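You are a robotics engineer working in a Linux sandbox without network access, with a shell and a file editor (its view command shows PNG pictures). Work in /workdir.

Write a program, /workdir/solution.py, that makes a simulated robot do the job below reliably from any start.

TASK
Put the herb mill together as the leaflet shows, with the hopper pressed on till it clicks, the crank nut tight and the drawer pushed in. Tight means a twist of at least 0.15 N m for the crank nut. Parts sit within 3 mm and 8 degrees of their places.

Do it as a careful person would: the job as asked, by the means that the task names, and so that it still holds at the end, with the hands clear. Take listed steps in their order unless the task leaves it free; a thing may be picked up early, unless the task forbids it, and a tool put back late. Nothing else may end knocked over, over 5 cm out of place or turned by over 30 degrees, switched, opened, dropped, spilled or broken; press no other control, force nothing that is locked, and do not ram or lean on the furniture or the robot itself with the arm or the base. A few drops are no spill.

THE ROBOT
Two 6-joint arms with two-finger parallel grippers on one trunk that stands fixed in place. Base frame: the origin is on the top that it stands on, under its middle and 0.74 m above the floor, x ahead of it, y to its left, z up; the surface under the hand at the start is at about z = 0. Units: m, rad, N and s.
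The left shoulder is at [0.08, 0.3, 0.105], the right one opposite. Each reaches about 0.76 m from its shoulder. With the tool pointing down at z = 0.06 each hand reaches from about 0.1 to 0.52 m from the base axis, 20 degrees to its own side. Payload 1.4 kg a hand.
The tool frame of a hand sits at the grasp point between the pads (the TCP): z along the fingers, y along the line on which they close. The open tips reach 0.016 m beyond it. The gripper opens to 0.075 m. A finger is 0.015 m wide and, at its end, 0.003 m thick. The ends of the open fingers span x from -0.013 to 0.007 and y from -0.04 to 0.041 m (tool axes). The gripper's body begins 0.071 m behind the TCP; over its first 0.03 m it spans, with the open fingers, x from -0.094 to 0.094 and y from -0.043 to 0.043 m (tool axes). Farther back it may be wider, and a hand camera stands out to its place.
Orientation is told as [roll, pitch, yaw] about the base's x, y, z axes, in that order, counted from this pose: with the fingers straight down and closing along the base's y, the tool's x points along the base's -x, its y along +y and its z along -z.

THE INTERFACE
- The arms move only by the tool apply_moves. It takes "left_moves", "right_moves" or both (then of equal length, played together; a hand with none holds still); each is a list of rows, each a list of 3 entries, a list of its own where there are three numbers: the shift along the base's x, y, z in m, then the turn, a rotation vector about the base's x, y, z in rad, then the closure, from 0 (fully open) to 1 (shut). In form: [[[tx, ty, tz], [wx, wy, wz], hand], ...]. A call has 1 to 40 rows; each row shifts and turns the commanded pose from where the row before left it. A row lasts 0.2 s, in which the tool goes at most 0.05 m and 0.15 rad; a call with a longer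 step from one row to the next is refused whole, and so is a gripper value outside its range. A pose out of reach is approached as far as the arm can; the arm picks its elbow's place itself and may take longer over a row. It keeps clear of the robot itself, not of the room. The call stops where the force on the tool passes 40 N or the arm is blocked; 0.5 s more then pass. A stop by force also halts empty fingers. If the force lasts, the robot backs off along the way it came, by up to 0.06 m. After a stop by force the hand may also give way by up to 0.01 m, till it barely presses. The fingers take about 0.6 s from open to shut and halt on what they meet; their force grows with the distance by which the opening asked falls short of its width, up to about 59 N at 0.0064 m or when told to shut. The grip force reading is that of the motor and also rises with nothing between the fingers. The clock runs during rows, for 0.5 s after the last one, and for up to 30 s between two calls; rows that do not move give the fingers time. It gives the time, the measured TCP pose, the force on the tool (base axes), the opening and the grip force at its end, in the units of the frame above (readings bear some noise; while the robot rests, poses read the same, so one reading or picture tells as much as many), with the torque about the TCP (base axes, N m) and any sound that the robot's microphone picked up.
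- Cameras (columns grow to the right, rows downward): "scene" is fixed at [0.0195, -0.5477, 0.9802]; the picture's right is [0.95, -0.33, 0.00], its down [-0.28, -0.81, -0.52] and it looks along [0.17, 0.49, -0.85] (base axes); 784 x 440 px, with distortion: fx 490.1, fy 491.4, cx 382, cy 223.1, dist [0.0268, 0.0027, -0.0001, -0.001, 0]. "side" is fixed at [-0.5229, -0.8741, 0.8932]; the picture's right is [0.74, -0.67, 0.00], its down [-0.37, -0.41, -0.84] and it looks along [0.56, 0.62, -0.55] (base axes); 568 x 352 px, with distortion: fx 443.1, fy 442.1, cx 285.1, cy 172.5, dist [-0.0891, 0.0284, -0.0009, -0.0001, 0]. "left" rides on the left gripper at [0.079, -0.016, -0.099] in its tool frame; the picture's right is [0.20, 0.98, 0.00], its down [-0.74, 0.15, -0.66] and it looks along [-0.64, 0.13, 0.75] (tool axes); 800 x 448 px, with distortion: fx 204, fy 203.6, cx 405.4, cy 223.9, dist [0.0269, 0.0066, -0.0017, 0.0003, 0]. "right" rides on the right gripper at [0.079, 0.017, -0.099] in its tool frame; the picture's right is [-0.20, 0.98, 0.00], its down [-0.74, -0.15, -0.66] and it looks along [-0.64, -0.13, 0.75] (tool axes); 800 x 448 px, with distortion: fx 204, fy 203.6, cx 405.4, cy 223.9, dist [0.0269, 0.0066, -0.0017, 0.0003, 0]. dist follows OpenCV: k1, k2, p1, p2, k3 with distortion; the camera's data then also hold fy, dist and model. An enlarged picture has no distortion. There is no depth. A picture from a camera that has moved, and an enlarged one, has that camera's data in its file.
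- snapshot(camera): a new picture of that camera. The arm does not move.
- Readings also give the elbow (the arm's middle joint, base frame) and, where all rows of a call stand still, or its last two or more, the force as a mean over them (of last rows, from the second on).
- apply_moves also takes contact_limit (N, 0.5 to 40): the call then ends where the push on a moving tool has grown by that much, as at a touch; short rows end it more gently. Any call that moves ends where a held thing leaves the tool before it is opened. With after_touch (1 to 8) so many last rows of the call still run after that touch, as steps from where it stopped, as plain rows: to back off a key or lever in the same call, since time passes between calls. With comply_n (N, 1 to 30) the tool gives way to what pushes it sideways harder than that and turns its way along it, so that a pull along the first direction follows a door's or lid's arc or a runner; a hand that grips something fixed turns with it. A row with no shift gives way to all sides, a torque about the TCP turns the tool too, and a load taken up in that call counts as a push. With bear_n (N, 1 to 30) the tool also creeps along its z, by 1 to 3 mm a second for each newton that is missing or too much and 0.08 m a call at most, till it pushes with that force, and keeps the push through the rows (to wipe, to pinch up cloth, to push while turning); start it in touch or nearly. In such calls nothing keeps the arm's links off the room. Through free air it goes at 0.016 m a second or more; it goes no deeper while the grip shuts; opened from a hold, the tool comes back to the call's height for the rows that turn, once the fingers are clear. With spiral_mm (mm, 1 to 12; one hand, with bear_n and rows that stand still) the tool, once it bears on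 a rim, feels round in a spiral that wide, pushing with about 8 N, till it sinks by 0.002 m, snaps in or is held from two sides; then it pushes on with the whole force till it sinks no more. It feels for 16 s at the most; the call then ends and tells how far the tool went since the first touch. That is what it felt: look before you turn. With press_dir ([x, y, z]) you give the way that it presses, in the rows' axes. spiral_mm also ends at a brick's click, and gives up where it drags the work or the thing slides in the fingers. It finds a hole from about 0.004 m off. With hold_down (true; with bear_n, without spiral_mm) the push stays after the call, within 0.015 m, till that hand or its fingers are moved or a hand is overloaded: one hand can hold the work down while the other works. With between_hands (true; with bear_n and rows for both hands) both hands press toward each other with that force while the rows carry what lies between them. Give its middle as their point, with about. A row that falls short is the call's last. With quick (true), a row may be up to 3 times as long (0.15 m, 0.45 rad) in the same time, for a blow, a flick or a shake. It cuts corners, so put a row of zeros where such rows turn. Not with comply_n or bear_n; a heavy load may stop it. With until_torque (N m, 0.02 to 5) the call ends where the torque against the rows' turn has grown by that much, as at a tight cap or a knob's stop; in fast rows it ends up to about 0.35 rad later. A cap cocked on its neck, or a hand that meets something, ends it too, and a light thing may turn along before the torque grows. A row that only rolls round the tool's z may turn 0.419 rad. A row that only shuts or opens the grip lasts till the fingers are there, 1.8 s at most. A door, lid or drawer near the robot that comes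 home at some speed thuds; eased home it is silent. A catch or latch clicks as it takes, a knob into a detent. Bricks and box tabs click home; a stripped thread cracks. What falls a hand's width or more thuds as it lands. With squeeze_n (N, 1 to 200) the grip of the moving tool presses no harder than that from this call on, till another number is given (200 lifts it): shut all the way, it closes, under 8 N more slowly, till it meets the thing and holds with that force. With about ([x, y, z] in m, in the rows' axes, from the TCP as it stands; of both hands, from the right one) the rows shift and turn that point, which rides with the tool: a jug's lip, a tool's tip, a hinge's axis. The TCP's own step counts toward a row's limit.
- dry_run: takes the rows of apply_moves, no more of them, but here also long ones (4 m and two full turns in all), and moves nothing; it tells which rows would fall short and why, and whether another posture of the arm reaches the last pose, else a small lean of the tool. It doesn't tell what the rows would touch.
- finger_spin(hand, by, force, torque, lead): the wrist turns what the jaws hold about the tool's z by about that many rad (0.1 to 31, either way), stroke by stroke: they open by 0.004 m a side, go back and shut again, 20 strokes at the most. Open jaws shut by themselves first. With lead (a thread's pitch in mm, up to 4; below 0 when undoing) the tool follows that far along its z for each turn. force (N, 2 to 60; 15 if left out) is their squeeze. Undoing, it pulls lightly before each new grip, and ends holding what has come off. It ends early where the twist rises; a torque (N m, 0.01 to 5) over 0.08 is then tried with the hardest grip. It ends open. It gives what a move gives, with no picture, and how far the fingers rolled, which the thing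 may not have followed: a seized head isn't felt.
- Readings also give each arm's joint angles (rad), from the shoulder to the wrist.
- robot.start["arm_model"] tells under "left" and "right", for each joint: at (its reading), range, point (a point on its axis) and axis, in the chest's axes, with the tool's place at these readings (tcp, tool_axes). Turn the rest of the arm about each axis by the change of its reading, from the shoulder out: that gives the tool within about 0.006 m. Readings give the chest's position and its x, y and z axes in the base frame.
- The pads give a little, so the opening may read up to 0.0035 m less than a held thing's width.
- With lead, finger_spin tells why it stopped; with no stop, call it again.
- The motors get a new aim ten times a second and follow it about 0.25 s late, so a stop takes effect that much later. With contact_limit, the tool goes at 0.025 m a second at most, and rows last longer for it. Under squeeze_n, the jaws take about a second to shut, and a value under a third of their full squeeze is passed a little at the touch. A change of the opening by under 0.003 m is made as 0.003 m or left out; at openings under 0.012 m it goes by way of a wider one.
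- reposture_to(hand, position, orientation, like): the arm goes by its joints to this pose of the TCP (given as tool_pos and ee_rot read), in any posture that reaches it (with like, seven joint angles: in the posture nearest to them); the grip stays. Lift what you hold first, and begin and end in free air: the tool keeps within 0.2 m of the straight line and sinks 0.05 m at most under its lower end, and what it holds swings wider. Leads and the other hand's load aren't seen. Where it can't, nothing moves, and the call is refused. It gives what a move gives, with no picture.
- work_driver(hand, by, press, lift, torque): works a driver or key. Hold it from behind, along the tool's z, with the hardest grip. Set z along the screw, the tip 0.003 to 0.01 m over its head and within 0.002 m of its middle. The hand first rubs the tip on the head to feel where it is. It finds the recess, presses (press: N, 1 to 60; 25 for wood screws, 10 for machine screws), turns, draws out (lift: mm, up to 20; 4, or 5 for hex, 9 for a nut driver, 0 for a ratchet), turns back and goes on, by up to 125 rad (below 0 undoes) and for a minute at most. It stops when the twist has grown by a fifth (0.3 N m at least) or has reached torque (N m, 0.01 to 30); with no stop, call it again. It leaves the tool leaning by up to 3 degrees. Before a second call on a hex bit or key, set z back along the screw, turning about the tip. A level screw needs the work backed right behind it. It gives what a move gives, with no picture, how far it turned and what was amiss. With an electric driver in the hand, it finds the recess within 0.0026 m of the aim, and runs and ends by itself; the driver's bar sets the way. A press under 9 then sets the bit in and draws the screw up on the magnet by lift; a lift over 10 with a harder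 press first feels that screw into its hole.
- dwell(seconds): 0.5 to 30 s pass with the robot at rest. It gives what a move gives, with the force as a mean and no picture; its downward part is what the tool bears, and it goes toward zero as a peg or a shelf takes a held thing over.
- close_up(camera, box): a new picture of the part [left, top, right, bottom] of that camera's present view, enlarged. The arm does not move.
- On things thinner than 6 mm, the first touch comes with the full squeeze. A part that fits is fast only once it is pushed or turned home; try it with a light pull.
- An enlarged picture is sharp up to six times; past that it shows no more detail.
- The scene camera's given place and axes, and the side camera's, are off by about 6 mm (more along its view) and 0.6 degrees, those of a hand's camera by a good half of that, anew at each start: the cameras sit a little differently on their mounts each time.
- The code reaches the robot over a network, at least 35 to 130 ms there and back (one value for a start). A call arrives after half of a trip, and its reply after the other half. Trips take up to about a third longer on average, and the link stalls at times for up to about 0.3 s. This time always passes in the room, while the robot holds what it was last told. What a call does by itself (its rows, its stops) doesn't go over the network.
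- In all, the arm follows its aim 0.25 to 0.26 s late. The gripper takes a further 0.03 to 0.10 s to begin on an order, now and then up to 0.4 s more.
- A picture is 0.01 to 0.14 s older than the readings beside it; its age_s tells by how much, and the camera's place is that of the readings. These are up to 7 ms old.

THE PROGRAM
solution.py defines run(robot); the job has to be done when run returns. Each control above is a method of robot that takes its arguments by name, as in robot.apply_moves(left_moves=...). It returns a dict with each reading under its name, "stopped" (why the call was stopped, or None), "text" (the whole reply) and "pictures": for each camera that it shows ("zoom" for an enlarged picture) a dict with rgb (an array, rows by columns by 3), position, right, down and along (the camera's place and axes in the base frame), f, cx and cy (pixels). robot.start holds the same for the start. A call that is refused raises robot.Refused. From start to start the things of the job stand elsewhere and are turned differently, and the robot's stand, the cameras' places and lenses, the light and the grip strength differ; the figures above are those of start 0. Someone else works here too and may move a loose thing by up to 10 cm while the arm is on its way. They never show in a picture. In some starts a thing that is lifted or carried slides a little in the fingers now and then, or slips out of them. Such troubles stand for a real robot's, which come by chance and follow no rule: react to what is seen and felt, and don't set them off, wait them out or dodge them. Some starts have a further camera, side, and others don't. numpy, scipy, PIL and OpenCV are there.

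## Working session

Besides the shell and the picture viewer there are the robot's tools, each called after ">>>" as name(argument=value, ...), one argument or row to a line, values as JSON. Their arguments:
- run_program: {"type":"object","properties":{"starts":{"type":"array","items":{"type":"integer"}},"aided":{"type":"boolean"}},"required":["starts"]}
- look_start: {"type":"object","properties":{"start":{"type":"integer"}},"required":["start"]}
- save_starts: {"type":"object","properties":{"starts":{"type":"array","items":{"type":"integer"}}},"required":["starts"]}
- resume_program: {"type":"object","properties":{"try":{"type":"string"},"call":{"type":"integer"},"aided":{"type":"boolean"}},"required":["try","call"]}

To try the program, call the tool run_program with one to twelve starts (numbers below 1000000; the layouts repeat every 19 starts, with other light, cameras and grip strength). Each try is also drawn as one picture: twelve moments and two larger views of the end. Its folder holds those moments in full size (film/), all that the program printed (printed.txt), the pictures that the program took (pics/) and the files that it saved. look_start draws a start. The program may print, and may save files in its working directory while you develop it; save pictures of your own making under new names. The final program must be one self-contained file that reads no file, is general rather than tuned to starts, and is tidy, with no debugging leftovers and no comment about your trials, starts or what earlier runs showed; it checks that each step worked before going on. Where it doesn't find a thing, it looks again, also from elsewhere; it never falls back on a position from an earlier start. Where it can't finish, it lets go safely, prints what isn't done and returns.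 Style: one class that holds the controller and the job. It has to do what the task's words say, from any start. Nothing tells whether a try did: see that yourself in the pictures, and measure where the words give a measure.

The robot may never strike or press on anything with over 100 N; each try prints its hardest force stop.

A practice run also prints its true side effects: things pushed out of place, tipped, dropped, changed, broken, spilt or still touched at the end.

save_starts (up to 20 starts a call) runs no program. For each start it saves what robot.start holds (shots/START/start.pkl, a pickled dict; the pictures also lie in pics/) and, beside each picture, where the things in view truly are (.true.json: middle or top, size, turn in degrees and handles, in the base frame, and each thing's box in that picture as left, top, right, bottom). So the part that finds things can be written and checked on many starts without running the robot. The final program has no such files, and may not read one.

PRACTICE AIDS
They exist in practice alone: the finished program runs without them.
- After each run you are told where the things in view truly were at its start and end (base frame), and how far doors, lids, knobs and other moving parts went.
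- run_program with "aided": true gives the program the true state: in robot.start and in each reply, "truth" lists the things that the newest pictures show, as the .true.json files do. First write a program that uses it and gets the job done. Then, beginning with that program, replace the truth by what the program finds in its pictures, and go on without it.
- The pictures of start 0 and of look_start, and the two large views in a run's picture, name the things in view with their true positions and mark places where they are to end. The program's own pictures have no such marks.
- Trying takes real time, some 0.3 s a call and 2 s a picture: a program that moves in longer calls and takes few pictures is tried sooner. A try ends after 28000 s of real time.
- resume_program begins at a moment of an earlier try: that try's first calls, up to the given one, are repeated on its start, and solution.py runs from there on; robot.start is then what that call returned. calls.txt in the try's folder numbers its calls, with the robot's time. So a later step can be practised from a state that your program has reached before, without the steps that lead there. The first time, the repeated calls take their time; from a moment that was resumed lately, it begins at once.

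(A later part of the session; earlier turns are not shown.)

```bash
cd /workdir; ls; wc -l src/*; cat src/e_parts.py
```

```text
__pycache__
arm0.pkl
arm0.py
arm10.pkl
arm8.pkl
build.py
core.py
dev_tail.py
ed.py
exp
final_055.py
lg.sh
lib.py
m_arm.py
m_arm2.py
m_arm3.py
m_base.py
m_parts.py
mock.py
mont.py
off.py
ov.py
pics
room.py
runs
shapes0.py
shapes1.py
shots
solution.py
src
src_048
src_049
src_051
src_052
src_054
start0
t1.py
t2.py
t3.py
t_aside.py
t_bias.py
t_crank.py
t_dims.py
t_drop.py
t_e.py
t_fingers.py
t_gate.py
t_lag.py
t_lag2.py
t_landed.py
t_lay.py
t_match.py
t_nut.py
t_ortho.py
t_other.py
t_plan.py
t_plan2.py
t_scan.py
t_shank.py
t_sur.py
t_sweep.py
t_tight.py
t_tmp.py
t_wb.py
t_wide.py
v
vis.py
   201 src/a_geometry.py
   292 src/b_shapes.py
   274 src/c_vision.py
   115 src/d_search.py
   112 src/e_parts.py
   131 src/f_state.py
   247 src/g_motion.py
   261 src/h_looking.py
   372 src/i_handling.py
   141 src/j_nut.py
   152 src/k_job.py
  2298 total

# ---------------------------------------------------------------- the parts

TALLEST_PART, MILL_HEIGHT = .125, .175
RESTS = np.array([[swing, shoulder, elbow, 1.3, 0, 0] for swing in (0, .5, -.5, 1, 1.4, -1)
                  for shoulder, elbow in ((-.55, 1.75), (-.35, 1.15))])
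ARMS_APART, SAG_RATE = .08, .3
LEAST_MERIT, FAIR_MERIT, GOOD_MERIT, SURE_MERIT, LEAST_SUPPORT = .25, .3, .36, .56, 20
ROUND = 24
GOOD_RATING, FAIR_RATING, POOR_RATING, EMPTY_GAP = .5, .1, .002, .0004
CLEAR_HEIGHT, PATIENCE, BASE_RELIEF = .19, 6, 12
PAD, OPENING, LIFT, HOVER, ASTRAY = .009, .018, .03, .012, .008
APPROACH = shift(0, 0, -.04)
UPRIGHT, UPSIDE_DOWN, LYING = np.eye(4), turn(Y, PI), turn(Y, PI / 2)


def grips(centres, headings, tilts):
    """Tool poses in a part's frame that have the pads on a centre, by heading and by tilt about the closing line."""
    which, angle, tilt = every(range(len(centres)), np.radians(headings), np.radians(tilts))
    return shift(np.array(centres)[which]) @ turn(Z, angle) @ turn(Y, -tilt) @ FINGERS_DOWN @ shift(0, 0, -PAD)


def part(shape, folds, rests, holds, widths, seat, gates=(), way=UP, release=-.003, slack=.004, leeway=0.,
         spares=()):
    """A part: how many headings round its axis are alike, the ways it can lie, its grips and their widths,
    its seat in the base's frame, and the way out of there.

    Each gate is a narrow on the way in: how far from the seat, the part that forms it, and the play it leaves.
    The part is let go at release from its seat and should then be within slack of it. On the bench it may be
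    set down aslant by its leeway. Spare grips only serve to turn it over.
    """
    corners = shape.faces.reshape(-1, 3)
    middle = (corners.min(0) + corners.max(0)) / 2
    return Record(shape=shape, hull=outposts(shape, 20), middle=middle, size=norm(corners - middle, axis=1).max(),
                  folds=folds, likes=turn(Z, np.arange(folds) * 2 * PI / folds),
                  rests=[grounded(shape, rest @ shift(-middle)) for rest in rests],
                  grips=np.array([*holds, *spares]), firm=np.arange(len(holds) + len(spares)) < len(holds),
                  widths=np.array(widths), width=np.max(widths),
                  seat=shift(seat), gates=gates, way=np.array(way), release=release, slack=slack, leeway=leeway)


def grounded(shape, pose):
    return shift(0, 0, -moved(pose, shape.faces.reshape(-1, 3))[:, Z].min()) @ pose


TILTS, ALL_TILTS = np.arange(-45, 61, 7.5), np.arange(-180, 180, 7.5)
PARTS = {
    "base": part(base_shape(), 1, [UPRIGHT], grips([(0, 0, .0665)], range(0, 360, 15), TILTS), .062, (0, 0, 0)),
    "ring": part(ring_shape(), 2, [UPRIGHT, UPSIDE_DOWN, turn(X, PI / 2)],
                 grips([(0, 0, .021)], range(0, 180, 15), ALL_TILTS), .047, (0, 0, .058), [(.0115, "base", .0008)],
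                 leeway=.26),
    "spindle": part(spindle_shape(), ROUND, [UPRIGHT, turn(Y, 1.693)],
                    grips([(0, 0, .072), (0, 0, .055)], [0], ALL_TILTS) @ shift(-.002 * UP), .0116, (0, 0, .0492),
                    [(.033, "base", .004), (.021, "base", .002), (.005, "base", .001)]),
    "hopper": part(hopper_shape(), ROUND, [UPRIGHT, UPSIDE_DOWN, turn(Y, 1.35)],
                   grips([(0, .0433, .056)], [0, 180], ALL_TILTS), .0034, (0, 0, .058),
                   [(.104, "spindle", .008), (.066, "spindle", .003), (.041, "spindle", .002), (.0115, "base", .001)],
                   spares=grips([(0, .0325, .004)], [0], np.arange(120, 241, 7.5))),
    "bush": part(bush_shape(), ROUND, [UPRIGHT, UPSIDE_DOWN, LYING],
                 grips([(0, 0, z) for z in (.017, .013, .011)], [0], ALL_TILTS), .023, (0, 0, .097),
                 [(.065, "spindle", .0015), (.051, "spindle", .001), (.0397, "spindle", .001), (.0077, "hopper", .001)],
                 leeway=.26),
    "lid": part(lid_shape(), ROUND, [UPRIGHT, UPSIDE_DOWN], grips([(0, 0, .021)], [0], TILTS), .025, (0, 0, .1125),
                [(.0497, "spindle", .002), (.0302, "spindle", .0012), (.0187, "spindle", .0008)]),
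    "crank": part(crank_shape(), 1, turn(Z, PI / 2) @ turn(X, np.array([0, PI / 2, -PI / 2])),
                  grips([(0, 0, .011)], [0, 180], TILTS), .022, (0, 0, .1367),
                  [(.0255, "spindle", .0008), (.0115, "spindle", .0006)],
                  leeway=.26, spares=grips([(.0755, 0, .023)], [90, 270], ALL_TILTS) @ shift(-.003 * UP)),
    "nut": part(nut_shape(), ROUND, [UPRIGHT, UPSIDE_DOWN, LYING],
                grips([(0, 0, z) for z in (.012, .007, .003)], [0], ALL_TILTS), .0259, (0, 0, .1487),
                [(.0135, "spindle", .0006)], release=.001, slack=.0095, leeway=.26),
    "drawer": part(drawer_shape(), 1, [UPRIGHT],
                   np.vstack([grips([(x, -.0348, .031) for x in (-.015, .015)], [0, 180], TILTS),
                              grips([(x, y, .024) for x in (-.0332, .0332) for y in (-.016, -.003, .03)],
                                    [90, 270], TILTS)]),
                   (.004, .008), (0, -.0192, .013), [(.0873, "base", .001)], (0, -1, 0), release=.05, slack=.06),
}
DRAWER_PUSHES = (grips([(0, -.061, .018)], range(0, 360, 15), range(-30, 46, 15))[:, None] @ shift(PAD * UP)
                 @ turn(X, np.radians([-30, -15, 0, 15, 30])) @ shift(-PAD * UP)).reshape(-1, 4, 4)
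# Where the fingertips press the hopper home, and how far apart.
PRESSES = {name: (grips([(0, 0, height)], [0], TILTS[TILTS > 0]) @ shift(-.006, 0, PAD - .014), gap)
           for name, height, gap in (("hopper", .0497, .019), ("lid", .013, .044))}
PRESS_FORCES = (30, 36, 42)
NUT_GRIPS = grips([(0, 0, .0125)], [0], TILTS[TILTS >= 0])
KNOB_GRIPS = grips([(.0755, 0, .025)], range(120, 241, 20), TILTS[TILTS > 0]) @ shift(.003 * UP)
KNOB_WIDTH, CRANK_PLAY = .0215, .12
KNOB_TRACK = lathe([(.064, -.006), (.087, -.006), (.087, .034), (.064, .034), (.064, -.006)], ANY, 1)
STROKE_STEP, PITCH, HANDS_APART = PI / 24, .001, .03
TIGHT_TWIST, LIGHT_SQUEEZE, FULL_SQUEEZE = .25, 8, 200
RIM_HEIGHT, SAG_BACK = .06, .0045
# Round by round, how far the nut may be off the mill's axis, and the crank off its heading.
TOLERANCES = ((.0016, .07), (.002, .085), (.0024, .1), (.0028, .12))
SEARCH_ORDER = ("base", "drawer", "hopper", "lid", "crank", "ring", "nut", "bush", "spindle")
SHORT_ANGLES = np.radians([0] + [sign * angle for angle in range(15, 181, 15) for sign in (1, -1)])
SKEWS = (0, .3, -.3, .55, -.55)
# What tells a part's heading: its key, the body that may hide the key, and the turns to try.
KEYS = {"base": (plate_shape(.002), block([-.05, -.05, .012], [.05, .05, .058], ANY), turn(Z, np.arange(4) * PI / 2)),
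        "ring": (lugs_shape(), lathe([(0, 0), (.0232, 0), (.0232, .024), (0, .024)], ANY, 1),
                 turn(Z, np.arange(-39, 40) * .04)),
        "spindle": (shank_shape(.0005), lathe([(.003, .0987), (.003, .113)], ANY, 1),
                    turn(Z, np.arange(-26, 27) * .03))}
LOOKALIKES = {"hopper": ["lid"], "lid": ["hopper"], "nut": ["bush"], "bush": ["nut"]}


def first_guesses(part):
    """Poses over the origin to match a part from, each with the doubt in its heading."""
    for rest in part.rests:
        folds = part.folds if abs(rest[Z, Z]) > .99 else 1
        if folds == ROUND:
            yield rest, .001
        else:
            yield from ((turn(Z, angle) @ rest, .2) for angle in np.arange(0, 2 * PI / folds - .01, PI / 6))
```

```bash
cd /workdir; cat src/h_looking.py
```

```text
    # ------------------------------------------------------------ looking

    def arm_faces(self, side, joints, eye, gap=None):
        """The skin of an arm, but for what lies round a camera at the eye."""
        gap = self.things[side].gap if gap is None else gap
        centres, radii, _ = self.balls(side, joints, gap)
        bulky = (radii > .03) & (norm(centres - eye, axis=1) > .05)
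        hand = joined(*finger_shapes(gap), PALM).faces
        return np.concatenate([moved(self.tools_at(side, joints), hand), ball_faces(centres[bulky], radii[bulky])])

    def cover(self, eye, points, ignored=(), postures=None):
        """The faces that may hide the points from the eye."""
        postures = {side: self.things[side].joints for side in SIDES} | (postures or {})
        arms = [self.arm_faces(side, joints, eye) for side, joints in postures.items() if side not in ignored]
        things = [moved(self.pose(name), self.things[name].shape.faces)
                  for name in self.known_things() if name not in ignored]
        faces = np.concatenate([*arms, *things, STAND.faces])
        middle, centres = points.mean(0), faces.mean(1)
        radius, length = norm(points - middle, axis=1).max(), norm(middle - eye)
        along = np.clip((centres - eye) @ (middle - eye) / length ** 2, 0, 1)
        aside = norm(centres - eye - np.outer(along, middle - eye), axis=1)
        return faces[aside < 1.3 * radius * along + norm(faces - centres[:, None], axis=2).max(1)]

    def developed(self, eye, picture):
        """A new picture as a view. It also tells where the camera's arm has come to rest."""
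        view = make_view(picture, self.lenses[eye].gains)
        if eye in SIDES:
            self.follow(eye, arm_joints(inverse(FEET[eye]) @ view.pose @ inverse(self.lenses[eye].mount)))
        view.eye, view.pose = eye, self.pose(eye + " camera")
        return view

    def snapshot(self, eye):
        return self.developed(eye, self.robot.snapshot(camera=eye)["pictures"][eye])

    def enlarged(self, eye, points, margin):
        """An enlarged view of the points and of a margin round them, or None if they are out of the picture."""
        lens = self.lenses[eye]
        lens.pose = self.pose(eye + " camera")
        uv = pixels(lens, (points[:, None] + margin * np.vstack([np.eye(3), -np.eye(3)])).reshape(-1, 3))
        if in_picture(lens, uv).mean() < .3:
            return None
        low, high = np.clip([uv.min(0), uv.max(0)], 0, lens.size)
        half = lens.size * np.clip(((high - low) / lens.size).max(), 1 / 6, 1) / 2
        middle = np.clip((low + high) / 2, half, lens.size - half)
        reply = self.robot.close_up(camera=eye, box=np.r_[middle - half, middle + half].astype(int).tolist())
        return self.developed(eye, reply["pictures"]["zoom"])

    def try_match(self, view, name):
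        camera, pose, shape = view.eye + " camera", self.pose(name), self.things[name].shape
        view.pose = self.pose(camera)
        cover = self.cover(view.pose[:3, 3], moved(pose, shape.points), [name])
        return match(view, shape, pose, self.against(name, camera)[1], cover, self.rng)

    def measure(self, view, name, least=LEAST_MERIT):
        """Matches a thing in a view; if it is there, takes that into the filter and returns the merit, else 0.

        A part that matches poorly where it should be, and well a little farther off, is taken to be there.
        Once the bush steadies the parts in the mill, these have to match very well for that.
        """
        fit = self.try_match(view, name) if view else None
        if fit and name in PARTS and merit(fit) < GOOD_MERIT:
            doubt, steadied = self.doubt.copy(), "bush" in self.fitted and name in self.fitted[1:]
            self.loosen(name, spread(*[.003] * 3, *[.005 if name == "base" else .025] * 3))
            wider = self.try_match(view, name)
            if merit(wider) > max(SURE_MERIT if steadied else GOOD_MERIT, merit(fit) + .1):
                fit = wider
            else:
                self.doubt = doubt
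        if merit(fit) > least:
            self.absorb(name, view.eye + " camera", fit)
            return merit(fit)
        return 0

    def framed(self, eye, *names, points=None):
        """One enlarged view of the parts, or of the points, with a margin for the doubt in their places."""
        if points is None:
            points = np.vstack([moved(self.pose(name), PARTS[name].hull) for name in names])
        doubt = max(np.trace(self.against(name, eye + " camera")[1][:3, :3]) for name in names)
        return self.enlarged(eye, points, .003 + 1.5 * np.sqrt(doubt))

    def look(self, eye, *names, points=None, least=LEAST_MERIT):
        """Measures parts in one enlarged picture; returns their merits."""
        view = self.framed(eye, *names, points=points)
        return [self.measure(view, name, least) for name in names]

    def key_support(self, view, name):
        """How well a part's key shows in a view at each of the turns to try."""
        key, body, turns = KEYS[name]
        view.pose, pose = self.pose(view.eye + " camera"), self.pose(name)
        others = self.cover(view.pose[:3, 3], moved(pose, np.vstack([key.points, body.points])), [name])
        return heading_support(view, key, pose @ turns, np.concatenate([moved(pose, body.faces), others]))

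    def turn_to_key(self, name, ratings):
        axis = np.r_[0, 0, 0, self.pose(name)[:3, Z]]
        self.things[name].pose = self.things[name].pose @ KEYS[name][-1][ratings.argmax()]
        self.loosen(name, np.outer(axis, axis) * .04 ** 2)

    def take_vantage(self, side, rate, points=None, ignored=(), beside=None):
        """Moves a hand to the clear posture whose camera pose rates best and from which the points show.

        Beside lists joints of the other arm, which will be at the first of them for the picture.
        """
        hand, obstacles = self.things[side], self.obstacles()
        beside = [self.things[OTHER[side]].joints] if beside is None else beside
        postures = np.vstack([hand.joints, self.postures])
        cameras = self.tools_at(side, postures) @ self.things[side + " camera"].pose
        rating = rate(cameras) / (1 + .15 * norm(postures - hand.joints, axis=1))
        order = np.argsort(-rating)[:400]
        order = order[rating[order] > 0]
        for batch in (order[first:first + 25] for first in range(0, len(order), 25)):
            room = self.clearance(side, postures[batch], obstacles, load=self.load(side), margin=.025, other=beside)
            for k in batch[room > .9]:
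                eye = cameras[k, :3, 3]
                if points is not None:
                    cover = self.cover(eye, points, ignored, {side: postures[k], OTHER[side]: beside[0]})
                    if len(cover) and (cast(eye, points, cover)[1] > 1.01).mean() > .2:
                        continue
                if k == 0:
                    return True
                if (path := self.route(side, postures[k])) is not None:
                    self.drive(side, path)
                    return True
        return False

    def face(self, side, points, ignored=(), distance=.2, elevation=.9, across=None, beside=None):
        """Turns a hand's camera on the points from about a distance and elevation, and across another eye's view."""
        def rate(cameras):
            rays = cameras[:, :3, 3] - points.mean(0)
            misfit = np.log(norm(rays, axis=1) / distance) ** 2 + 3 * (np.arcsin(unit(rays)[:, Z]) - elevation) ** 2
            if across is not None:
                misfit += 2 * (unit(rays) @ unit(across - points.mean(0))) ** 4
            return in_sight(cameras, points[thinned(len(points), 6)]).all(1) * np.exp(-misfit)

        return self.take_vantage(side, rate, points, ignored, beside)

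    def nearer_side(self, point):
        return min(SIDES, key=lambda side: norm(FEET[side][:3, 3] - point))

    def get_bearings(self):
        """Lifts the hands, sets the hand cameras by their fingers and finds the bench."""
        self.put("bench", bench_guess(self.lenses.values()), spread(.025, .025, 1e-4, 1e-4, 1e-4, .05), shape=BENCH)
        for side in SIDES:
            self.rise(side, CLEAR_HEIGHT)
            self.fingers(side, FULL_GAP)
            tips = moved(self.pose(side), [(0, y, z) for y in (-.05, .05) for z in (FINGER_TIP, -.03)])
            self.measure(self.enlarged(side, tips, .004), side)
        for side in SIDES:
            self.rest(side)
        views = [self.snapshot(eye) for eye in ("scene", *SIDES)]
        self.put("bench", bench_guess([*views, *self.lenses.values()]), spread(.015, .015, 1e-4, 1e-4, 1e-4, .04))
        for view in views:
            self.measure(view, "bench")

    def scan(self, places, count):
        """Takes wide pictures that cover the places, and marks in them what the known things hide."""
        views, seen = [], np.zeros(len(places))

        def quality(cameras):
            rays = (cameras[:, None, :3, 3] - places).astype(np.float32)
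            away = norm(rays, axis=2)
            return in_sight(cameras, places) * np.clip(rays[..., Z] / away * 2 - .6, 0, 1) * np.minimum(1, .3 / away)

        def worth(cameras):
            fresh = cdist(cameras[:, :3, 3], [view.pose[:3, 3] for view in views] + [np.zeros(3)]).min(1) > .08
            return (quality(cameras) @ (np.exp(-2 * seen) * (.3 + own))) ** 3 * fresh

        def note(eye):
            view = self.snapshot(eye)
            self.measure(view, "bench")
            view.pose, view.layers = self.pose(eye + " camera"), {}
            view.hidden = np.zeros(view.rgb.shape[:2], np.float32)
            faces = [self.arm_faces(side, self.things[side].joints, view.pose[:3, 3]) for side in SIDES]
            known = self.known_things()
            faces += [moved(self.pose(name), self.things[name].shape.faces) for name in known
                      if name != "bench" and self.things[name].parent in (None, *known)]
            blot(view, np.concatenate([*faces, STAND.faces, moved(self.pose("bench"), SURROUNDINGS.faces)]))
            views.append(view)

        for side in SIDES:
            own = np.array([self.nearer_side(place) == side for place in places])
            for _ in range(round(count * own.mean())):
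                if self.take_vantage(side, worth):
                    note(side)
                    seen += quality(self.pose(side + " camera")[None])[0]
            self.rest(side)
        note("scene")
        return views

    def forget(self, name):
        """Drops a part from the known things, but for where it was last."""
        thing = self.things[name]
        thing.pose, thing.parent, thing.shape = self.pose(name), None, None

    def survey(self, *names, elevation=.9):
        """Looks at parts from two sides; returns whether the last of them showed each time."""
        points, across, merits = np.vstack([moved(self.pose(name), PARTS[name].hull) for name in names]), None, []
        near = self.nearer_side(points[0])
        for _ in range(2):
            for side in (near, OTHER[near]):
                if self.face(side, points, [*names, *self.fitted], elevation=elevation, across=across):
                    across = self.pose(side + " camera")[:3, 3]
                    merits.append(self.look(side, *names)[-1])
                    break
        return bool(merits) and all(merits)

    def confirm(self, name):
        if not self.survey(name):
            self.forget(name)

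    def suppose(self, name, pose, heading_doubt=.001, place_doubt=.008):
        """Enters a part that lies about so, maybe aslant on a board's edge."""
        carry = lever(-pose[:3, :3] @ PARTS[name].middle)
        aslant = .03 if name == "base" else 1
        doubt = spread(place_doubt, place_doubt, .003 * aslant, .08 * aslant, .08 * aslant, heading_doubt)
        self.put(name, pose, carry @ doubt @ carry.T, shape=PARTS[name].shape)

    def identify(self, place, names):
        """Looks at a place from two sides, and enters and names the part that lies there, if any."""
        side = self.nearer_side(place)
        height = moved(PARTS[names[0]].rests[0], PARTS[names[0]].middle)[Z]
        points = place + height * UP + .6 * PARTS[names[0]].size * np.vstack([np.eye(3), -np.eye(3)[:2]])
        if not self.face(side, points) or not (view := self.enlarged(side, points, .4 * PARTS[names[0]].size + .015)):
            return None
        trials = []
        for name in names:
            for pose, doubt in first_guesses(PARTS[name]):
                self.suppose(name, shift(place) @ pose, doubt)
                trials.append((self.try_match(view, name), name, shift(place) @ pose, doubt))
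            self.forget(name)
        fit, name, pose, doubt = max(trials, key=lambda trial: support(trial[0]))
        if merit(fit) < LEAST_MERIT:
            return None
        if distance_to(SURROUNDINGS, moved(inverse(self.pose("bench")) @ fit.pose, PARTS[name].hull)).min() < -.012:
            return None
        self.suppose(name, pose, doubt)
        self.absorb(name, side + " camera", fit)
        keyed = name in ("base", "ring")
        ratings = self.key_support(view, name) if keyed else None
        facing = self.face(side, points, [name], across=view.pose[:3, 3])
        if facing and self.measure(view := self.framed(side, name), name):
            if keyed:
                self.turn_to_key(name, ratings + self.key_support(view, name))
                self.measure(view, name)
            return name
        self.forget(name)
        return None

    def search(self, places, count):
        """Scans the places for the parts that aren't known."""
        views = self.scan(places, count)
        for name in SEARCH_ORDER:
            if name not in self.known_things():
                shapes = [placed(rest, PARTS[name].shape) for rest in PARTS[name].rests]
                for place in likely_places(views, self.pose("bench"), shapes, 4):
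                    others = [other for other in LOOKALIKES.get(name, []) if other not in self.known_things()]
                    found = self.identify(place, [name, *others])
                    for view in views if found else ():
                        blot(view, moved(self.pose(found), PARTS[found].shape.faces))
                    if found == name:
                        break
```

```bash
cd /workdir; cat src/k_job.py
```

```text
    # ------------------------------------------------------------ the job

    def drawer_rating(self, base):
        """How well the hands could put the drawer into the finished mill, were its base at that pose."""
        mill = [(base @ PARTS[name].seat, PARTS[name].shape) for name in ("base", "hopper", "lid", "crank")]
        obstacles, drawer = self.obstacles(*PARTS) + mill, PARTS["drawer"]
        hover = inverse(self.pose("bench")) @ base @ shift(drawer.way * (drawer.gates[0][0] + HOVER)) @ drawer.seat
        if distance_to(SURROUNDINGS, moved(hover, drawer.hull)).min() < .012:
            return 0
        return min(max(self.seat_ratings(side, "drawer", drawer.grips, base, obstacles)[0].max() for side in SIDES),
                   max(self.rate_drawer_pushes(side, base, obstacles, drawer.release)[0] for side in SIDES))

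    def swivel_base(self, angle):
        """Turns the base by its collar, by up to about the angle, taking some of its weight off the table."""
        for arc in (np.linspace(0, angle * share, 6) for share in (1, .6, .3)):
            tools = (self.pose("base") @ turn(Z, arc))[:, None] @ PARTS["base"].grips
            paths = [*tools, tools[0] @ APPROACH, tools[-1] @ APPROACH]
            ratings = np.array([self.rate_paths(side, paths, self.obstacles("base"), FULL_GAP) for side in SIDES])
            if ratings.max() > FAIR_RATING:
                break
        else:
            raise Setback("no hand can turn the base")
        which, k = np.unravel_index(ratings.argmax(), ratings.shape)
        side, grip = SIDES[which], PARTS["base"].grips[k]
        self.reach_to(side, "base", grip, FULL_GAP)
        self.fingers(side, 0)
        start, tool = self.pose("base"), self.pose(side)
        hand, path = self.things[side], self.joints_for(side, start @ turn(Z, arc) @ grip)
        self.drive(side, path + effort(hand.joints, BASE_RELIEF * UP), pace=.3, free=False)
        self.aim_at(side, hand.reading + hand.droop)
        end = self.pose(side) @ inverse(tool) @ start
        self.fingers(side, FULL_GAP)
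        self.suppose("base", shift(end[:3, 3] * [1, 1, 0]) @ turn(Z, heading(end)), .1)
        self.line(side, self.pose(side) @ APPROACH, free=False)
        points = moved(self.pose("base"), PARTS["base"].hull)
        if not (self.look(side, "base")[0] and self.face(side, points, ["base"]) and self.look(side, "base")[0]):
            self.forget("base")

    def set_up_base(self):
        """Where the drawer's opening faces away from the hands, turns the base as little as will do."""
        for _ in range(6):
            self.find_parts()
            angle = next((angle for angle in SHORT_ANGLES
                          if self.drawer_rating(self.pose("base") @ turn(Z, angle)) > GOOD_RATING), 0)
            if not angle:
                return
            self.swivel_base(np.clip(angle + .25 * np.sign(angle), -1.2, 1.2))
        raise Setback("the base doesn't turn")

    def find_parts(self):
        """Looks for the parts that aren't known: round where each was last seen, then over the whole bench."""
        x, y = every(np.arange(-.22, .34, .06), np.arange(-.48, .49, .06))
        bench = moved(self.pose("bench"), np.c_[x, y, 0 * x][(x < .17) | (np.abs(y) > .2)])
        for wide in (False, True, True, True):
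            missing = [name for name in PARTS if name not in self.known_things()]
            if not missing:
                return
            for side in SIDES:
                self.rise(side, CLEAR_HEIGHT)
                self.rest(side)
            if wide or any(name not in self.things for name in missing):
                self.search(bench, 8)
            else:
                last_seen = [self.pose(name)[:3, 3] * [1, 1, 0] for name in missing]
                self.search(bench[cdist(bench, last_seen).min(1) < .15], 3)
        if missing := [name for name in PARTS if name not in self.known_things()]:
            raise Setback("there is no sign of the " + " or the ".join(missing))

    def fit(self, name):
        """Gets a part from where it lies to its seat."""
        for _ in range(5):
            if name in self.known_things() and self.in_mill(name) and self.height(name) < PARTS[name].slack:
                self.fitted.append(name)
                return
            self.find_parts()
            if name == "crank" and not self.in_mill(name):
                self.read_shank()
            for skew in SKEWS:
                if plan := self.plan(name, skew):
                    break
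            else:
                self.forget(name)
                raise Setback(f"no hand can get the {name} to its seat")
            side, tool, layings = plan
            self.pick(side, name, tool, skew)
            if layings:
                self.lay_down(side, name, layings)
            else:
                self.insert(side, name)
        raise Setback(f"the {name} doesn't get to its seat")

    def free_hand(self, side):
        """Has a hand lay down what it holds, let go of anything else and draw back."""
        hand, name = self.things[side], self.held_by(side)
        if name and hand.gap > EMPTY_GAP:
            self.withdraw(side, name)
            spots = islice(self.free_spots(name), 6)
            self.lay_down(side, name, [laying for spot in spots for laying in self.layings(name, spot)])
        elif name and self.in_mill(name):
            self.put(name, self.pose(name), spread(.002, .002, .004, .05, .05, .1), "base")
            self.may_have_sunk(name)
        elif name:
            self.forget(name)
        if self.clearance(side, hand.joints[None], self.obstacles(), margin=.025)[0] < 1:
            self.fingers(side, hand.gap + OPENING / 2)
            with suppress(Setback):
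                self.line(side, self.pose(side) @ APPROACH, free=False)
        self.rise(side, CLEAR_HEIGHT)

    def clear_hands(self):
        self.arms_apart = ARMS_APART
        for step in (self.free_hand, self.rest):
            for side in SIDES:
                with suppress(Setback, self.robot.Refused, ValueError):
                    step(side)

    def take_stock(self):
        """Checks on the base, and on any part that was left on its way into the mill."""
        for name in PARTS:
            if name in self.known_things() and (name == "base" or name not in self.fitted and self.in_mill(name)):
                self.loosen(name, spread(.002, .002, 0, 0, 0, .02))
                self.confirm(name)

    def build(self):
        """Does the steps in the leaflet's order. After a setback it frees the hands, looks and tries again."""
        steps = [("find the bench", self.get_bearings), ("set up the base", self.set_up_base)]
        keep_pressed = ("keep the hopper pressed on", self.press_hopper)
        finish = {"hopper": [("press the hopper on", self.press_hopper)],
                  "nut": [("tighten the nut", self.tighten_nut), keep_pressed],
                  "drawer": [("push the drawer in", self.push_drawer), ("set the spindle upright", self.set_upright),
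                             keep_pressed]}
        for name in list(PARTS)[1:]:
            steps += [(f"fit the {name}", partial(self.fit, name)), *finish.get(name, [])]
        setbacks = 0
        while steps and setbacks < PATIENCE:
            title, step = steps[0]
            try:
                if setbacks:
                    self.take_stock()
                step()
                steps, setbacks = steps[1:], 0
            except (Setback, self.robot.Refused, ValueError) as trouble:
                print(f"Trying to {title}: {trouble}.")
                setbacks += 1
                self.clear_hands()
        self.clear_hands()
        print("Not done: " + ", ".join(title for title, _ in steps) + "." if steps else "The mill is put together.")


def run(robot):
    MillBuilder(robot).build()
```

```bash
cd /workdir; cat dev_tail.py | head -120; grep -n "def merit" -A8 src/c_vision.py; grep -n "def support" -A8 src/c_vision.py; cat lg.sh
```

```text
# ================================================================ DEV
import sys, os, pickle, time, json, glob
np.set_printoptions(precision=1, suppress=True, linewidth=200)
START = int(os.getcwd().split('start')[-1].split('_')[0]) if 'start' in os.getcwd() else 0

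class Proxy:
    def __init__(s, robot): s._r, s.n, s.t, s.start, s.Refused, s.truth = robot, 0, 0, robot.start, robot.Refused, {}
    def __getattr__(s, k):
        def f(**a):
            s.n += 1; r = getattr(s._r, k)(**a); s.t = r.get('t', s.t); s.last = r if 'left_ft_force' in r else getattr(s, 'last', None)
            for t in (r.get('truth') or []): s.truth[t['name']] = t
            extra = [l for l in r['text'].split('\n') if not l.startswith(('t:', 'left_', 'right_', 'chest', 'taken', 'stops so')) and 'joints allow' not in l and 'of its own' not in l and l.strip()]
            if extra and (k not in ('snapshot', 'close_up') or 'heard' in r['text']): LOG(s, 'REPLY', extra)
            return r
        return f

def LOG(robot, *a):
    with open('log.txt', 'a') as f: print('%4d %6.1f' % (robot.n, robot.t), *a, file=f)

class Dev(MillBuilder):
    def __init__(s, robot, resume=None):
        robot = Proxy(robot); s.moves = []; s.k = 0
        os.makedirs('ov', exist_ok=True)
        if resume:
            s.__dict__.update(pickle.load(open(resume, 'rb'))); s.robot = robot; s.postures = looking_postures(np.random.default_rng(0))
            for h in SIDES: s.things[h].__dict__.setdefault('droop', np.zeros(6)); s.things[h].__dict__.setdefault('lag', LAG); s.things[h].adrift = True
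            s.__dict__.setdefault('tight', False); s.__dict__.setdefault('clicked', 'bush' in s.fitted); robot.n = int(resume.split('_')[-1][:-4])
            for n, t in s.things.items():
                if n in PARTS and t.shape and n != "spindle": t.shape = PARTS[n].shape
        else: super().__init__(robot)
    def log(s, *a): LOG(s.robot, *a)
    def checkpoint(s, tag):
        for v in s.lenses.values(): v.layers = {}
        pickle.dump({k: v for k, v in s.__dict__.items() if k not in ('robot', 'postures', 'moves') and not callable(v)}, open(f'ck_{tag}_{s.robot.n}.pkl', 'wb'))
    def try_match(s, view, name):
        eye = view.eye; prior = s.pose(name); cov = s.against(name, eye + ' camera')[1]; fit = super().try_match(view, name)
        quiet = getattr(s, 'quiet', None)
        if quiet is not None: quiet.append((support(fit), '%s%+.0f' % (name, prior[2, 2]), merit(fit)))
        if fit is None: s.log('  match', eye, name, None); return fit
        if quiet is None: s.log('  match', eye, name, 'score %.2f sur %.0f n %d' % (fit.score, fit.surprise, len(fit.marks.points)), 'd', twist_between(prior, fit.pose) * 1000, 'sd', np.sqrt(np.diag(cov)) * 1000, 'px/mm %.1f' % (fit.marks.scale / 1000))
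        view.__dict__.setdefault('drawn', []).append((pixels(view, moved(fit.pose, fit.marks.points)), fit.score, name, support(fit)))
        im = view.rgb[..., ::-1].copy(); best = {}
        for d in view.drawn:
            if d[2] not in best or d[3] > best[d[2]][3]: best[d[2]] = d
        if quiet is not None: best = {0: max(best.values(), key=lambda d: d[3])}
        for uv, sc, _, _ in best.values():
            for u in uv: cv2.circle(im, tuple(int(round(a * 16)) for a in np.clip(u, -99, 9999)), 16, (255, 255, 0) if sc > .3 else (255, 0, 255), -1, cv2.LINE_AA, 4)
        view.__dict__.setdefault('n', s.robot.n)
        if quiet is None and getattr(s, 'keep', None) and name in s.keep: pickle.dump((Record(**{**vars(view), 'layers': {}, 'image': None}), fit.pose, s.cover(view.pose[:3, 3], moved(fit.pose, s.things[name].shape.points), [name])), open('fit_%s_%04d.pkl' % (name, view.n), 'wb'))
        cv2.putText(im, '%d %s ' % (view.n, eye[0]) + ' '.join('%s %.2f' % (d[2], d[1]) for d in best.values()), (4, 28), 0, 1, (0, 255, 255), 2)
        cv2.imwrite('ov/%04d.jpg' % view.n, im)
        return fit
    def drive(s, side, path, *a, **k):
        h = s.things[side]; before = (h.reading.copy(), h.aim.copy(), h.sense.copy()); goal = s.tools_at(side, path[-1]); p0 = s.pose(side)
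        try: return super().drive(side, path, *a, **k)
        finally:
            s.moves.append((side, *before, h.reading.copy(), h.aim.copy(), h.sense.copy(), path[-1] - h.joints, dict(k)))
            s.log('drive', side, 'by', (goal - p0)[:3, 3] * 1000, 'to', goal[:3, 3] * 1000, 'err', twist_between(goal, s.pose(side)) * 1000, 'dq', (h.joints - path[-1]) * 1000, 'F', np.array(s.robot.last[side + '_ft_force']), 'Mz', s.robot.last[side + '_moment'][2], k or '')
    def reset_aim(s, side):
        super().reset_aim(side); s.log('RESET', side, s.things[side].adrift)
    def aim_at(s, side, *aims):
        h = s.things[side]; p0 = s.pose(side); d = aims[0] - h.aim; r = super().aim_at(side, *aims)
        s.log('AIM', side, d * 1000, 'tilt %.0f' % np.degrees(np.arccos(-p0[2, 2])), 'moved', twist_between(p0, s.pose(side)) * 1000, 'F', np.array(r[side + '_ft_force'])); return r
    def watch(s, side, name, seat, height, guide):
        r = super().watch(side, name, seat, height, guide)
        s.log('WATCH', name, 'h %.1f -> %.1f aside %.1f' % (height * 1000, r[1] * 1000, r[0] * 1000), rel(s, name, s.over_seat(name, seat, height, guide), guide), 'gap %.1f' % (s.things[side].gap * 1000), spin(s) if 'spindle' in s.fitted else ''); return r
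    def plan(s, name, skew):
        t0 = time.process_time(); r = super().plan(name, skew)
        s.log('PLAN', name, 'skew', skew, 'err', s.err(name), r and (r[0], 'tilt %.0f' % np.degrees(np.arccos(-r[1][2, 2])), r[2] and (r[2][0][0][:3, 3] * 1000, 'z%.1f' % r[2][0][0][2, 2])), '%.0fs' % (time.process_time() - t0)); return r
    def step(s, what, *a):
        s.log('STEP', what, *a); s.checkpoint(what + ''.join(a))
        try: r = getattr(super(), what)(*a)
        except Exception as e:
            import traceback; s.log('SETBACK', what, *a, repr(e), [f.name for f in traceback.extract_tb(e.__traceback__)][1:]); raise
        s.log('END', what, *a, *(('h %.1f' % (s.height(a[0]) * 1000), s.err(a[0]), s.robot.truth.get(NAME[a[0]], {}).get('centre')) if a else ())); return r
    def fit(s, name): return s.step('fit', name)
    def press_hopper(s): return s.step('press_hopper')
    def tighten_nut(s): return s.step('tighten_nut')
    def set_upright(s): return s.step('set_upright')
    def survey(s, *names, **k):
        r = super().survey(*names, **k)
        if len(names) > 1: s.log('LEAN', r, (s.pose('nut')[:3, 3] - moved(s.pose('hopper'), RIM_HEIGHT * UP)) * 1000, 'base', (s.pose('nut') - s.pose('base'))[:2, 3] * 1000, 'sd', np.sqrt(np.diag(s.against('nut', 'hopper')[1]))[:3] * 1000, 'crank %.1f' % np.degrees(s.crank_angle()))
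        return r
    def crank_angle(s):
        r = super().crank_angle()
        if sys._getframe(1).f_code.co_name in ('set_upright', 'wind_crank'): s.log('ANGLE', sys._getframe(1).f_code.co_name, '%.1f' % np.degrees(r))
        return r
    def push_drawer(s): return s.step('push_drawer')
    def set_up_base(s): return s.step('set_up_base')
    def face(s, side, *a, **k):
        r = super().face(side, *a, **k)
        if not r: s.log('NOFACE', side)
        return r
    def fingers(s, side, gap, *a):
        r = super().fingers(side, gap, *a); s.log('fingers', side, '%.1f -> %.1f' % (gap * 1000, r * 1000), 'N', s.robot.last[side + '_finger_force']); return r
    def turn_to_key(s, name, ratings):
        s.log('KEY', name, ratings.round() if name == 'base' else 'best %.0f at %d of %d, median %.0f' % (ratings.max(), ratings.argmax(), len(ratings), np.median(ratings))); return super().turn_to_key(name, ratings)
    def free_hand(s, side): s.log('FREE', side, s.held_by(side), 'gap %.1f' % (s.things[side].gap * 1000)); return super().free_hand(side)
    def find_held(s, side, name):
        r = super().find_held(side, name); s.log('HELD', name, r, 'gap %.1f' % (s.things[side].gap * 1000), s.err(name)); return r
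    def turn_nut(s, side, stroke, *a, **k):
        r = super().turn_nut(side, stroke, *a, **k); s.log('NUT', len(stroke), k, r, 'h %.1f' % (s.height('nut') * 1000), s.robot.truth.get(NAME['nut'], {}).get('centre')); return r
    def finish(s): pickle.dump(s.moves, open('moves.pkl', 'wb')); s.log('END cpu', time.process_time(), 'rss', __import__('resource').getrusage(0).ru_maxrss // 1024)
    def err(s, name):
        t = s.robot.truth.get(NAME[name])
        if not t or name not in s.known_things(): return '?'
        P = s.pose(name); e = (moved(P, PARTS[name].middle) - t['centre']) * 1000
        return '%s tilt %.0f/%s yaw %.0f/%s' % (e, np.degrees(np.arccos(np.clip(P[2, 2], -1, 1))), t.get('tilt'), np.degrees(heading(P)), t.get('yaw'))
    def identify(s, place, names):
        s.quiet = []; r = super().identify(place, names); q, s.quiet = s.quiet, None
        s.log('IDENT', names, place * 1000, '->', r, s.err(r) if r else '', ' '.join('%s:%.0f/%.2f' % (n, u, m) for u, n, m in sorted([max(e for e in q[:-1] if e[1] == k) for k in {e[1] for e in q[:-1]}], reverse=True)[:3] + q[-1:]))
        return r
NAME={'base':'mill base','ring':'ring burr','spindle':'burr spindle','hopper':'mill hopper','bush':'bearing bush','lid':'hopper lid','crank':'mill crank','nut':'crank nut','drawer':'mill drawer'}
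def rel(b, name, target, other='base'):
    R = b.pose('base')[:3, :3]; t = twist_between(target, b.pose(name)); sd = np.sqrt(np.diag(b.against(name, other)[1]))
    return 'off %s sd %s' % (t * 1000, sd * 1000)
def spin(b): return 'tip %s yaw %.0f'%(moved(inverse(b.pose('base'))@b.pose('spindle'),(0,0,.113))*1000,np.degrees(heading(b.pose('spindle'))))
def search_all(b):
257:def merit(fit):
258-    return -1 if fit is None else fit.score - .003 * fit.surprise
259-
260-
261-def support(fit):
262-    """How much of the picture's edges a fit explains, less those that it claims in vain."""
263-    return -np.inf if fit is None else (merit(fit) - .2) * fit.marks.count
264-
265-
261:def support(fit):
262-    """How much of the picture's edges a fit explains, less those that it claims in vain."""
263-    return -np.inf if fit is None else (merit(fit) - .2) * fit.marks.count
264-
265-
266-def heading_support(view, key, poses, cover):
267-    """How well the edges of a key, such as a lug or a square shank, show at each of the poses."""
268-    ratings = np.zeros(len(poses))
269-    for i, pose in enumerate(poses):
#!/bin/bash
# lg.sh RUN_K [regex to keep] [from] [to]
d=runs/${1%_*}_start${1#*_}; awk -v a=${3:-0} -v b=${4:-99999} '$1>=a && $1<=b' $d/log.txt | grep -E "${2:-.}" | sed "s/{.pace.: 0\.[0-9]*}//; s/{.pace.: 0\.[0-9]*, /{/; s/  */ /g; s/\[ /[/g; s/ \]/]/g" | cut -c1-${W:-190}
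```

```bash
cd /workdir; grep -n -i "ident\|trial" runs/056_start169/log.txt | head -30
```

```text
37:  36   66.7 IDENT ['base'] [391.8  94.6  -0. ] -> base ? base+1:421/0.52 base+1:214/0.39
40:  40   75.2 IDENT ['drawer'] [324.6 292.7   8. ] -> drawer ? drawer+1:197/0.63 drawer+1:262/0.67
43:  44   84.9 IDENT ['hopper', 'lid'] [494.1 469.2   8. ] -> hopper ? hopper+1:144/0.49 hopper+0:24/0.25 hopper-1:2/0.21 hopper+1:162/0.52
46:  48   91.8 IDENT ['lid'] [ 199.  -187.7    8. ] -> lid ? lid+1:171/0.63 lid-1:155/0.53 lid+1:68/0.41
49:  52  101.2 IDENT ['crank'] [ 382.3 -368.3   -0. ] -> crank ? crank+1:114/0.54 crank+0:31/0.30 crank+1:95/0.48
53:  56  113.0 IDENT ['ring'] [235.9  46.9  -0. ] -> ring ? ring+1:262/0.75 ring-1:120/0.44 ring+0:70/0.34 ring+1:227/0.66
56:  60  120.8 IDENT ['nut', 'bush'] [ 481.  -231.7    8. ] -> nut ? nut+1:69/0.51 nut-1:69/0.43 bush+1:62/0.43 nut+1:19/0.28
59:  64  130.6 IDENT ['bush'] [292.1 -95.1   8. ] -> None  bush+1:27/0.31 bush+0:27/0.28 bush-1:7/0.22 bush+1:-2/0.19
61:  66  134.0 IDENT ['bush'] [471.1 164.2  -0. ] -> None  bush+0:-25/0.02 bush+1:-47/0.03 bush-1:-58/0.02 bush+0:-40/0.00
63:  68  139.4 IDENT ['bush'] [166.6 152.3  -0. ] -> None  bush+0:-25/0.11 bush+1:-36/0.06 bush-1:-53/0.05 bush+0:-55/0.04
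65:  70  143.0 IDENT ['bush'] [359.7 191.2  -0. ] -> None  bush+0:-9/0.15 bush+1:-28/0.05 bush-1:-33/0.01 bush+0:-59/0.02
68:  74  152.8 IDENT ['spindle'] [166.5 136.9  -0. ] -> spindle ? spindle+1:122/0.54 spindle-0:22/0.26 spindle+1:126/0.56
93: 100  215.0 IDENT ['bush'] [292.7 -94.4   8. ] -> None  bush+1:21/0.28 bush+0:18/0.27 bush-1:8/0.22 bush+1:6/0.22
95: 102  217.3 IDENT ['bush'] [254.2 -37.4  -0. ] -> None  bush+0:-27/0.03 bush+1:-44/0.03 bush-1:-54/0.02 bush+0:-51/0.02
97: 104  223.2 IDENT ['bush'] [729.3 550.7  -0. ] -> None  bush+0:-11/0.14 bush+1:-46/0.03 bush-1:-58/0.04 bush+0:-28/0.03
98: 105  223.2 IDENT ['bush'] [730.1 582.7  -0. ] -> None  bush+0:-19/0.08 bush+1:-47/0.03 bush-1:-58/0.03 bush+0:-28/0.03
123: 131  286.2 IDENT ['bush'] [292.9 -94.1   8. ] -> None  bush+0:19/0.25 bush+1:17/0.26 bush-1:13/0.24 bush+0:7/0.22
125: 133  288.5 IDENT ['bush'] [218.4 -36.2  -0. ] -> None  bush+0:-43/0.03 bush+1:-45/0.03 bush-1:-63/0.02 bush+0:-51/0.02
127: 135  290.5 IDENT ['bush'] [250.4 -37.   -0. ] -> None  bush+0:-28/0.03 bush+1:-36/0.03 bush-1:-66/0.02 bush+0:-51/0.03
129: 137  295.3 IDENT ['bush'] [733. 539.  -0.] -> None  bush+0:-43/0.02 bush+1:-50/0.02 bush-1:-64/0.02 bush+0:-43/0.02
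154: 163  364.0 IDENT ['bush'] [292.9 -98.1   8. ] -> None  bush+0:20/0.28 bush+1:18/0.27 bush-1:9/0.23 bush+0:-5/0.18
156: 165  367.1 IDENT ['bush'] [ 219.7 -144.3    8. ] -> None  bush+0:-16/0.08 bush+1:-34/0.04 bush-1:-55/0.02 bush+0:-42/0.02
158: 167  371.8 IDENT ['bush'] [734.1 591.1  -0. ] -> None  bush+0:-19/0.05 bush+1:-51/0.02 bush-1:-65/0.01 bush+0:-48/0.02
160: 169  374.7 IDENT ['bush'] [732.8 535.1  -0. ] -> None  bush+0:-42/0.03 bush+1:-50/0.02 bush-1:-64/0.02 bush+0:-44/0.02
183: 189  417.7 IDENT ['bush'] [ 308.8 -106.5    8. ] -> None  bush+0:17/0.26 bush+1:9/0.23 bush-1:4/0.21 bush+0:-3/0.19
185: 191  420.1 IDENT ['bush'] [337.1 -95.2   8. ] -> None  bush+0:-3/0.18 bush+1:-23/0.08 bush-1:-37/0.06 bush+0:2/0.22
187: 193  424.4 IDENT ['bush'] [95.4 -1.2 -0. ] -> None  bush+0:-30/0.01 bush+1:-50/0.01 bush-1:-67/0.01 bush+0:-54/0.01
189: 195  429.4 IDENT ['bush'] [734.2 591.2  -0. ] -> None  bush+0:-20/0.05 bush+1:-52/0.01 bush-1:-66/0.01 bush+0:-51/0.01
214: 221  498.2 IDENT ['bush'] [293.6 -94.7   8. ] -> None  bush+0:24/0.27 bush+1:19/0.28 bush-1:13/0.24 bush+0:3/0.21
216: 223  502.2 IDENT ['bush'] [733.  518.5  -0. ] -> None  bush+0:-33/0.03 bush+1:-51/0.01 bush-1:-64/0.02 bush+0:-52/0.02
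```

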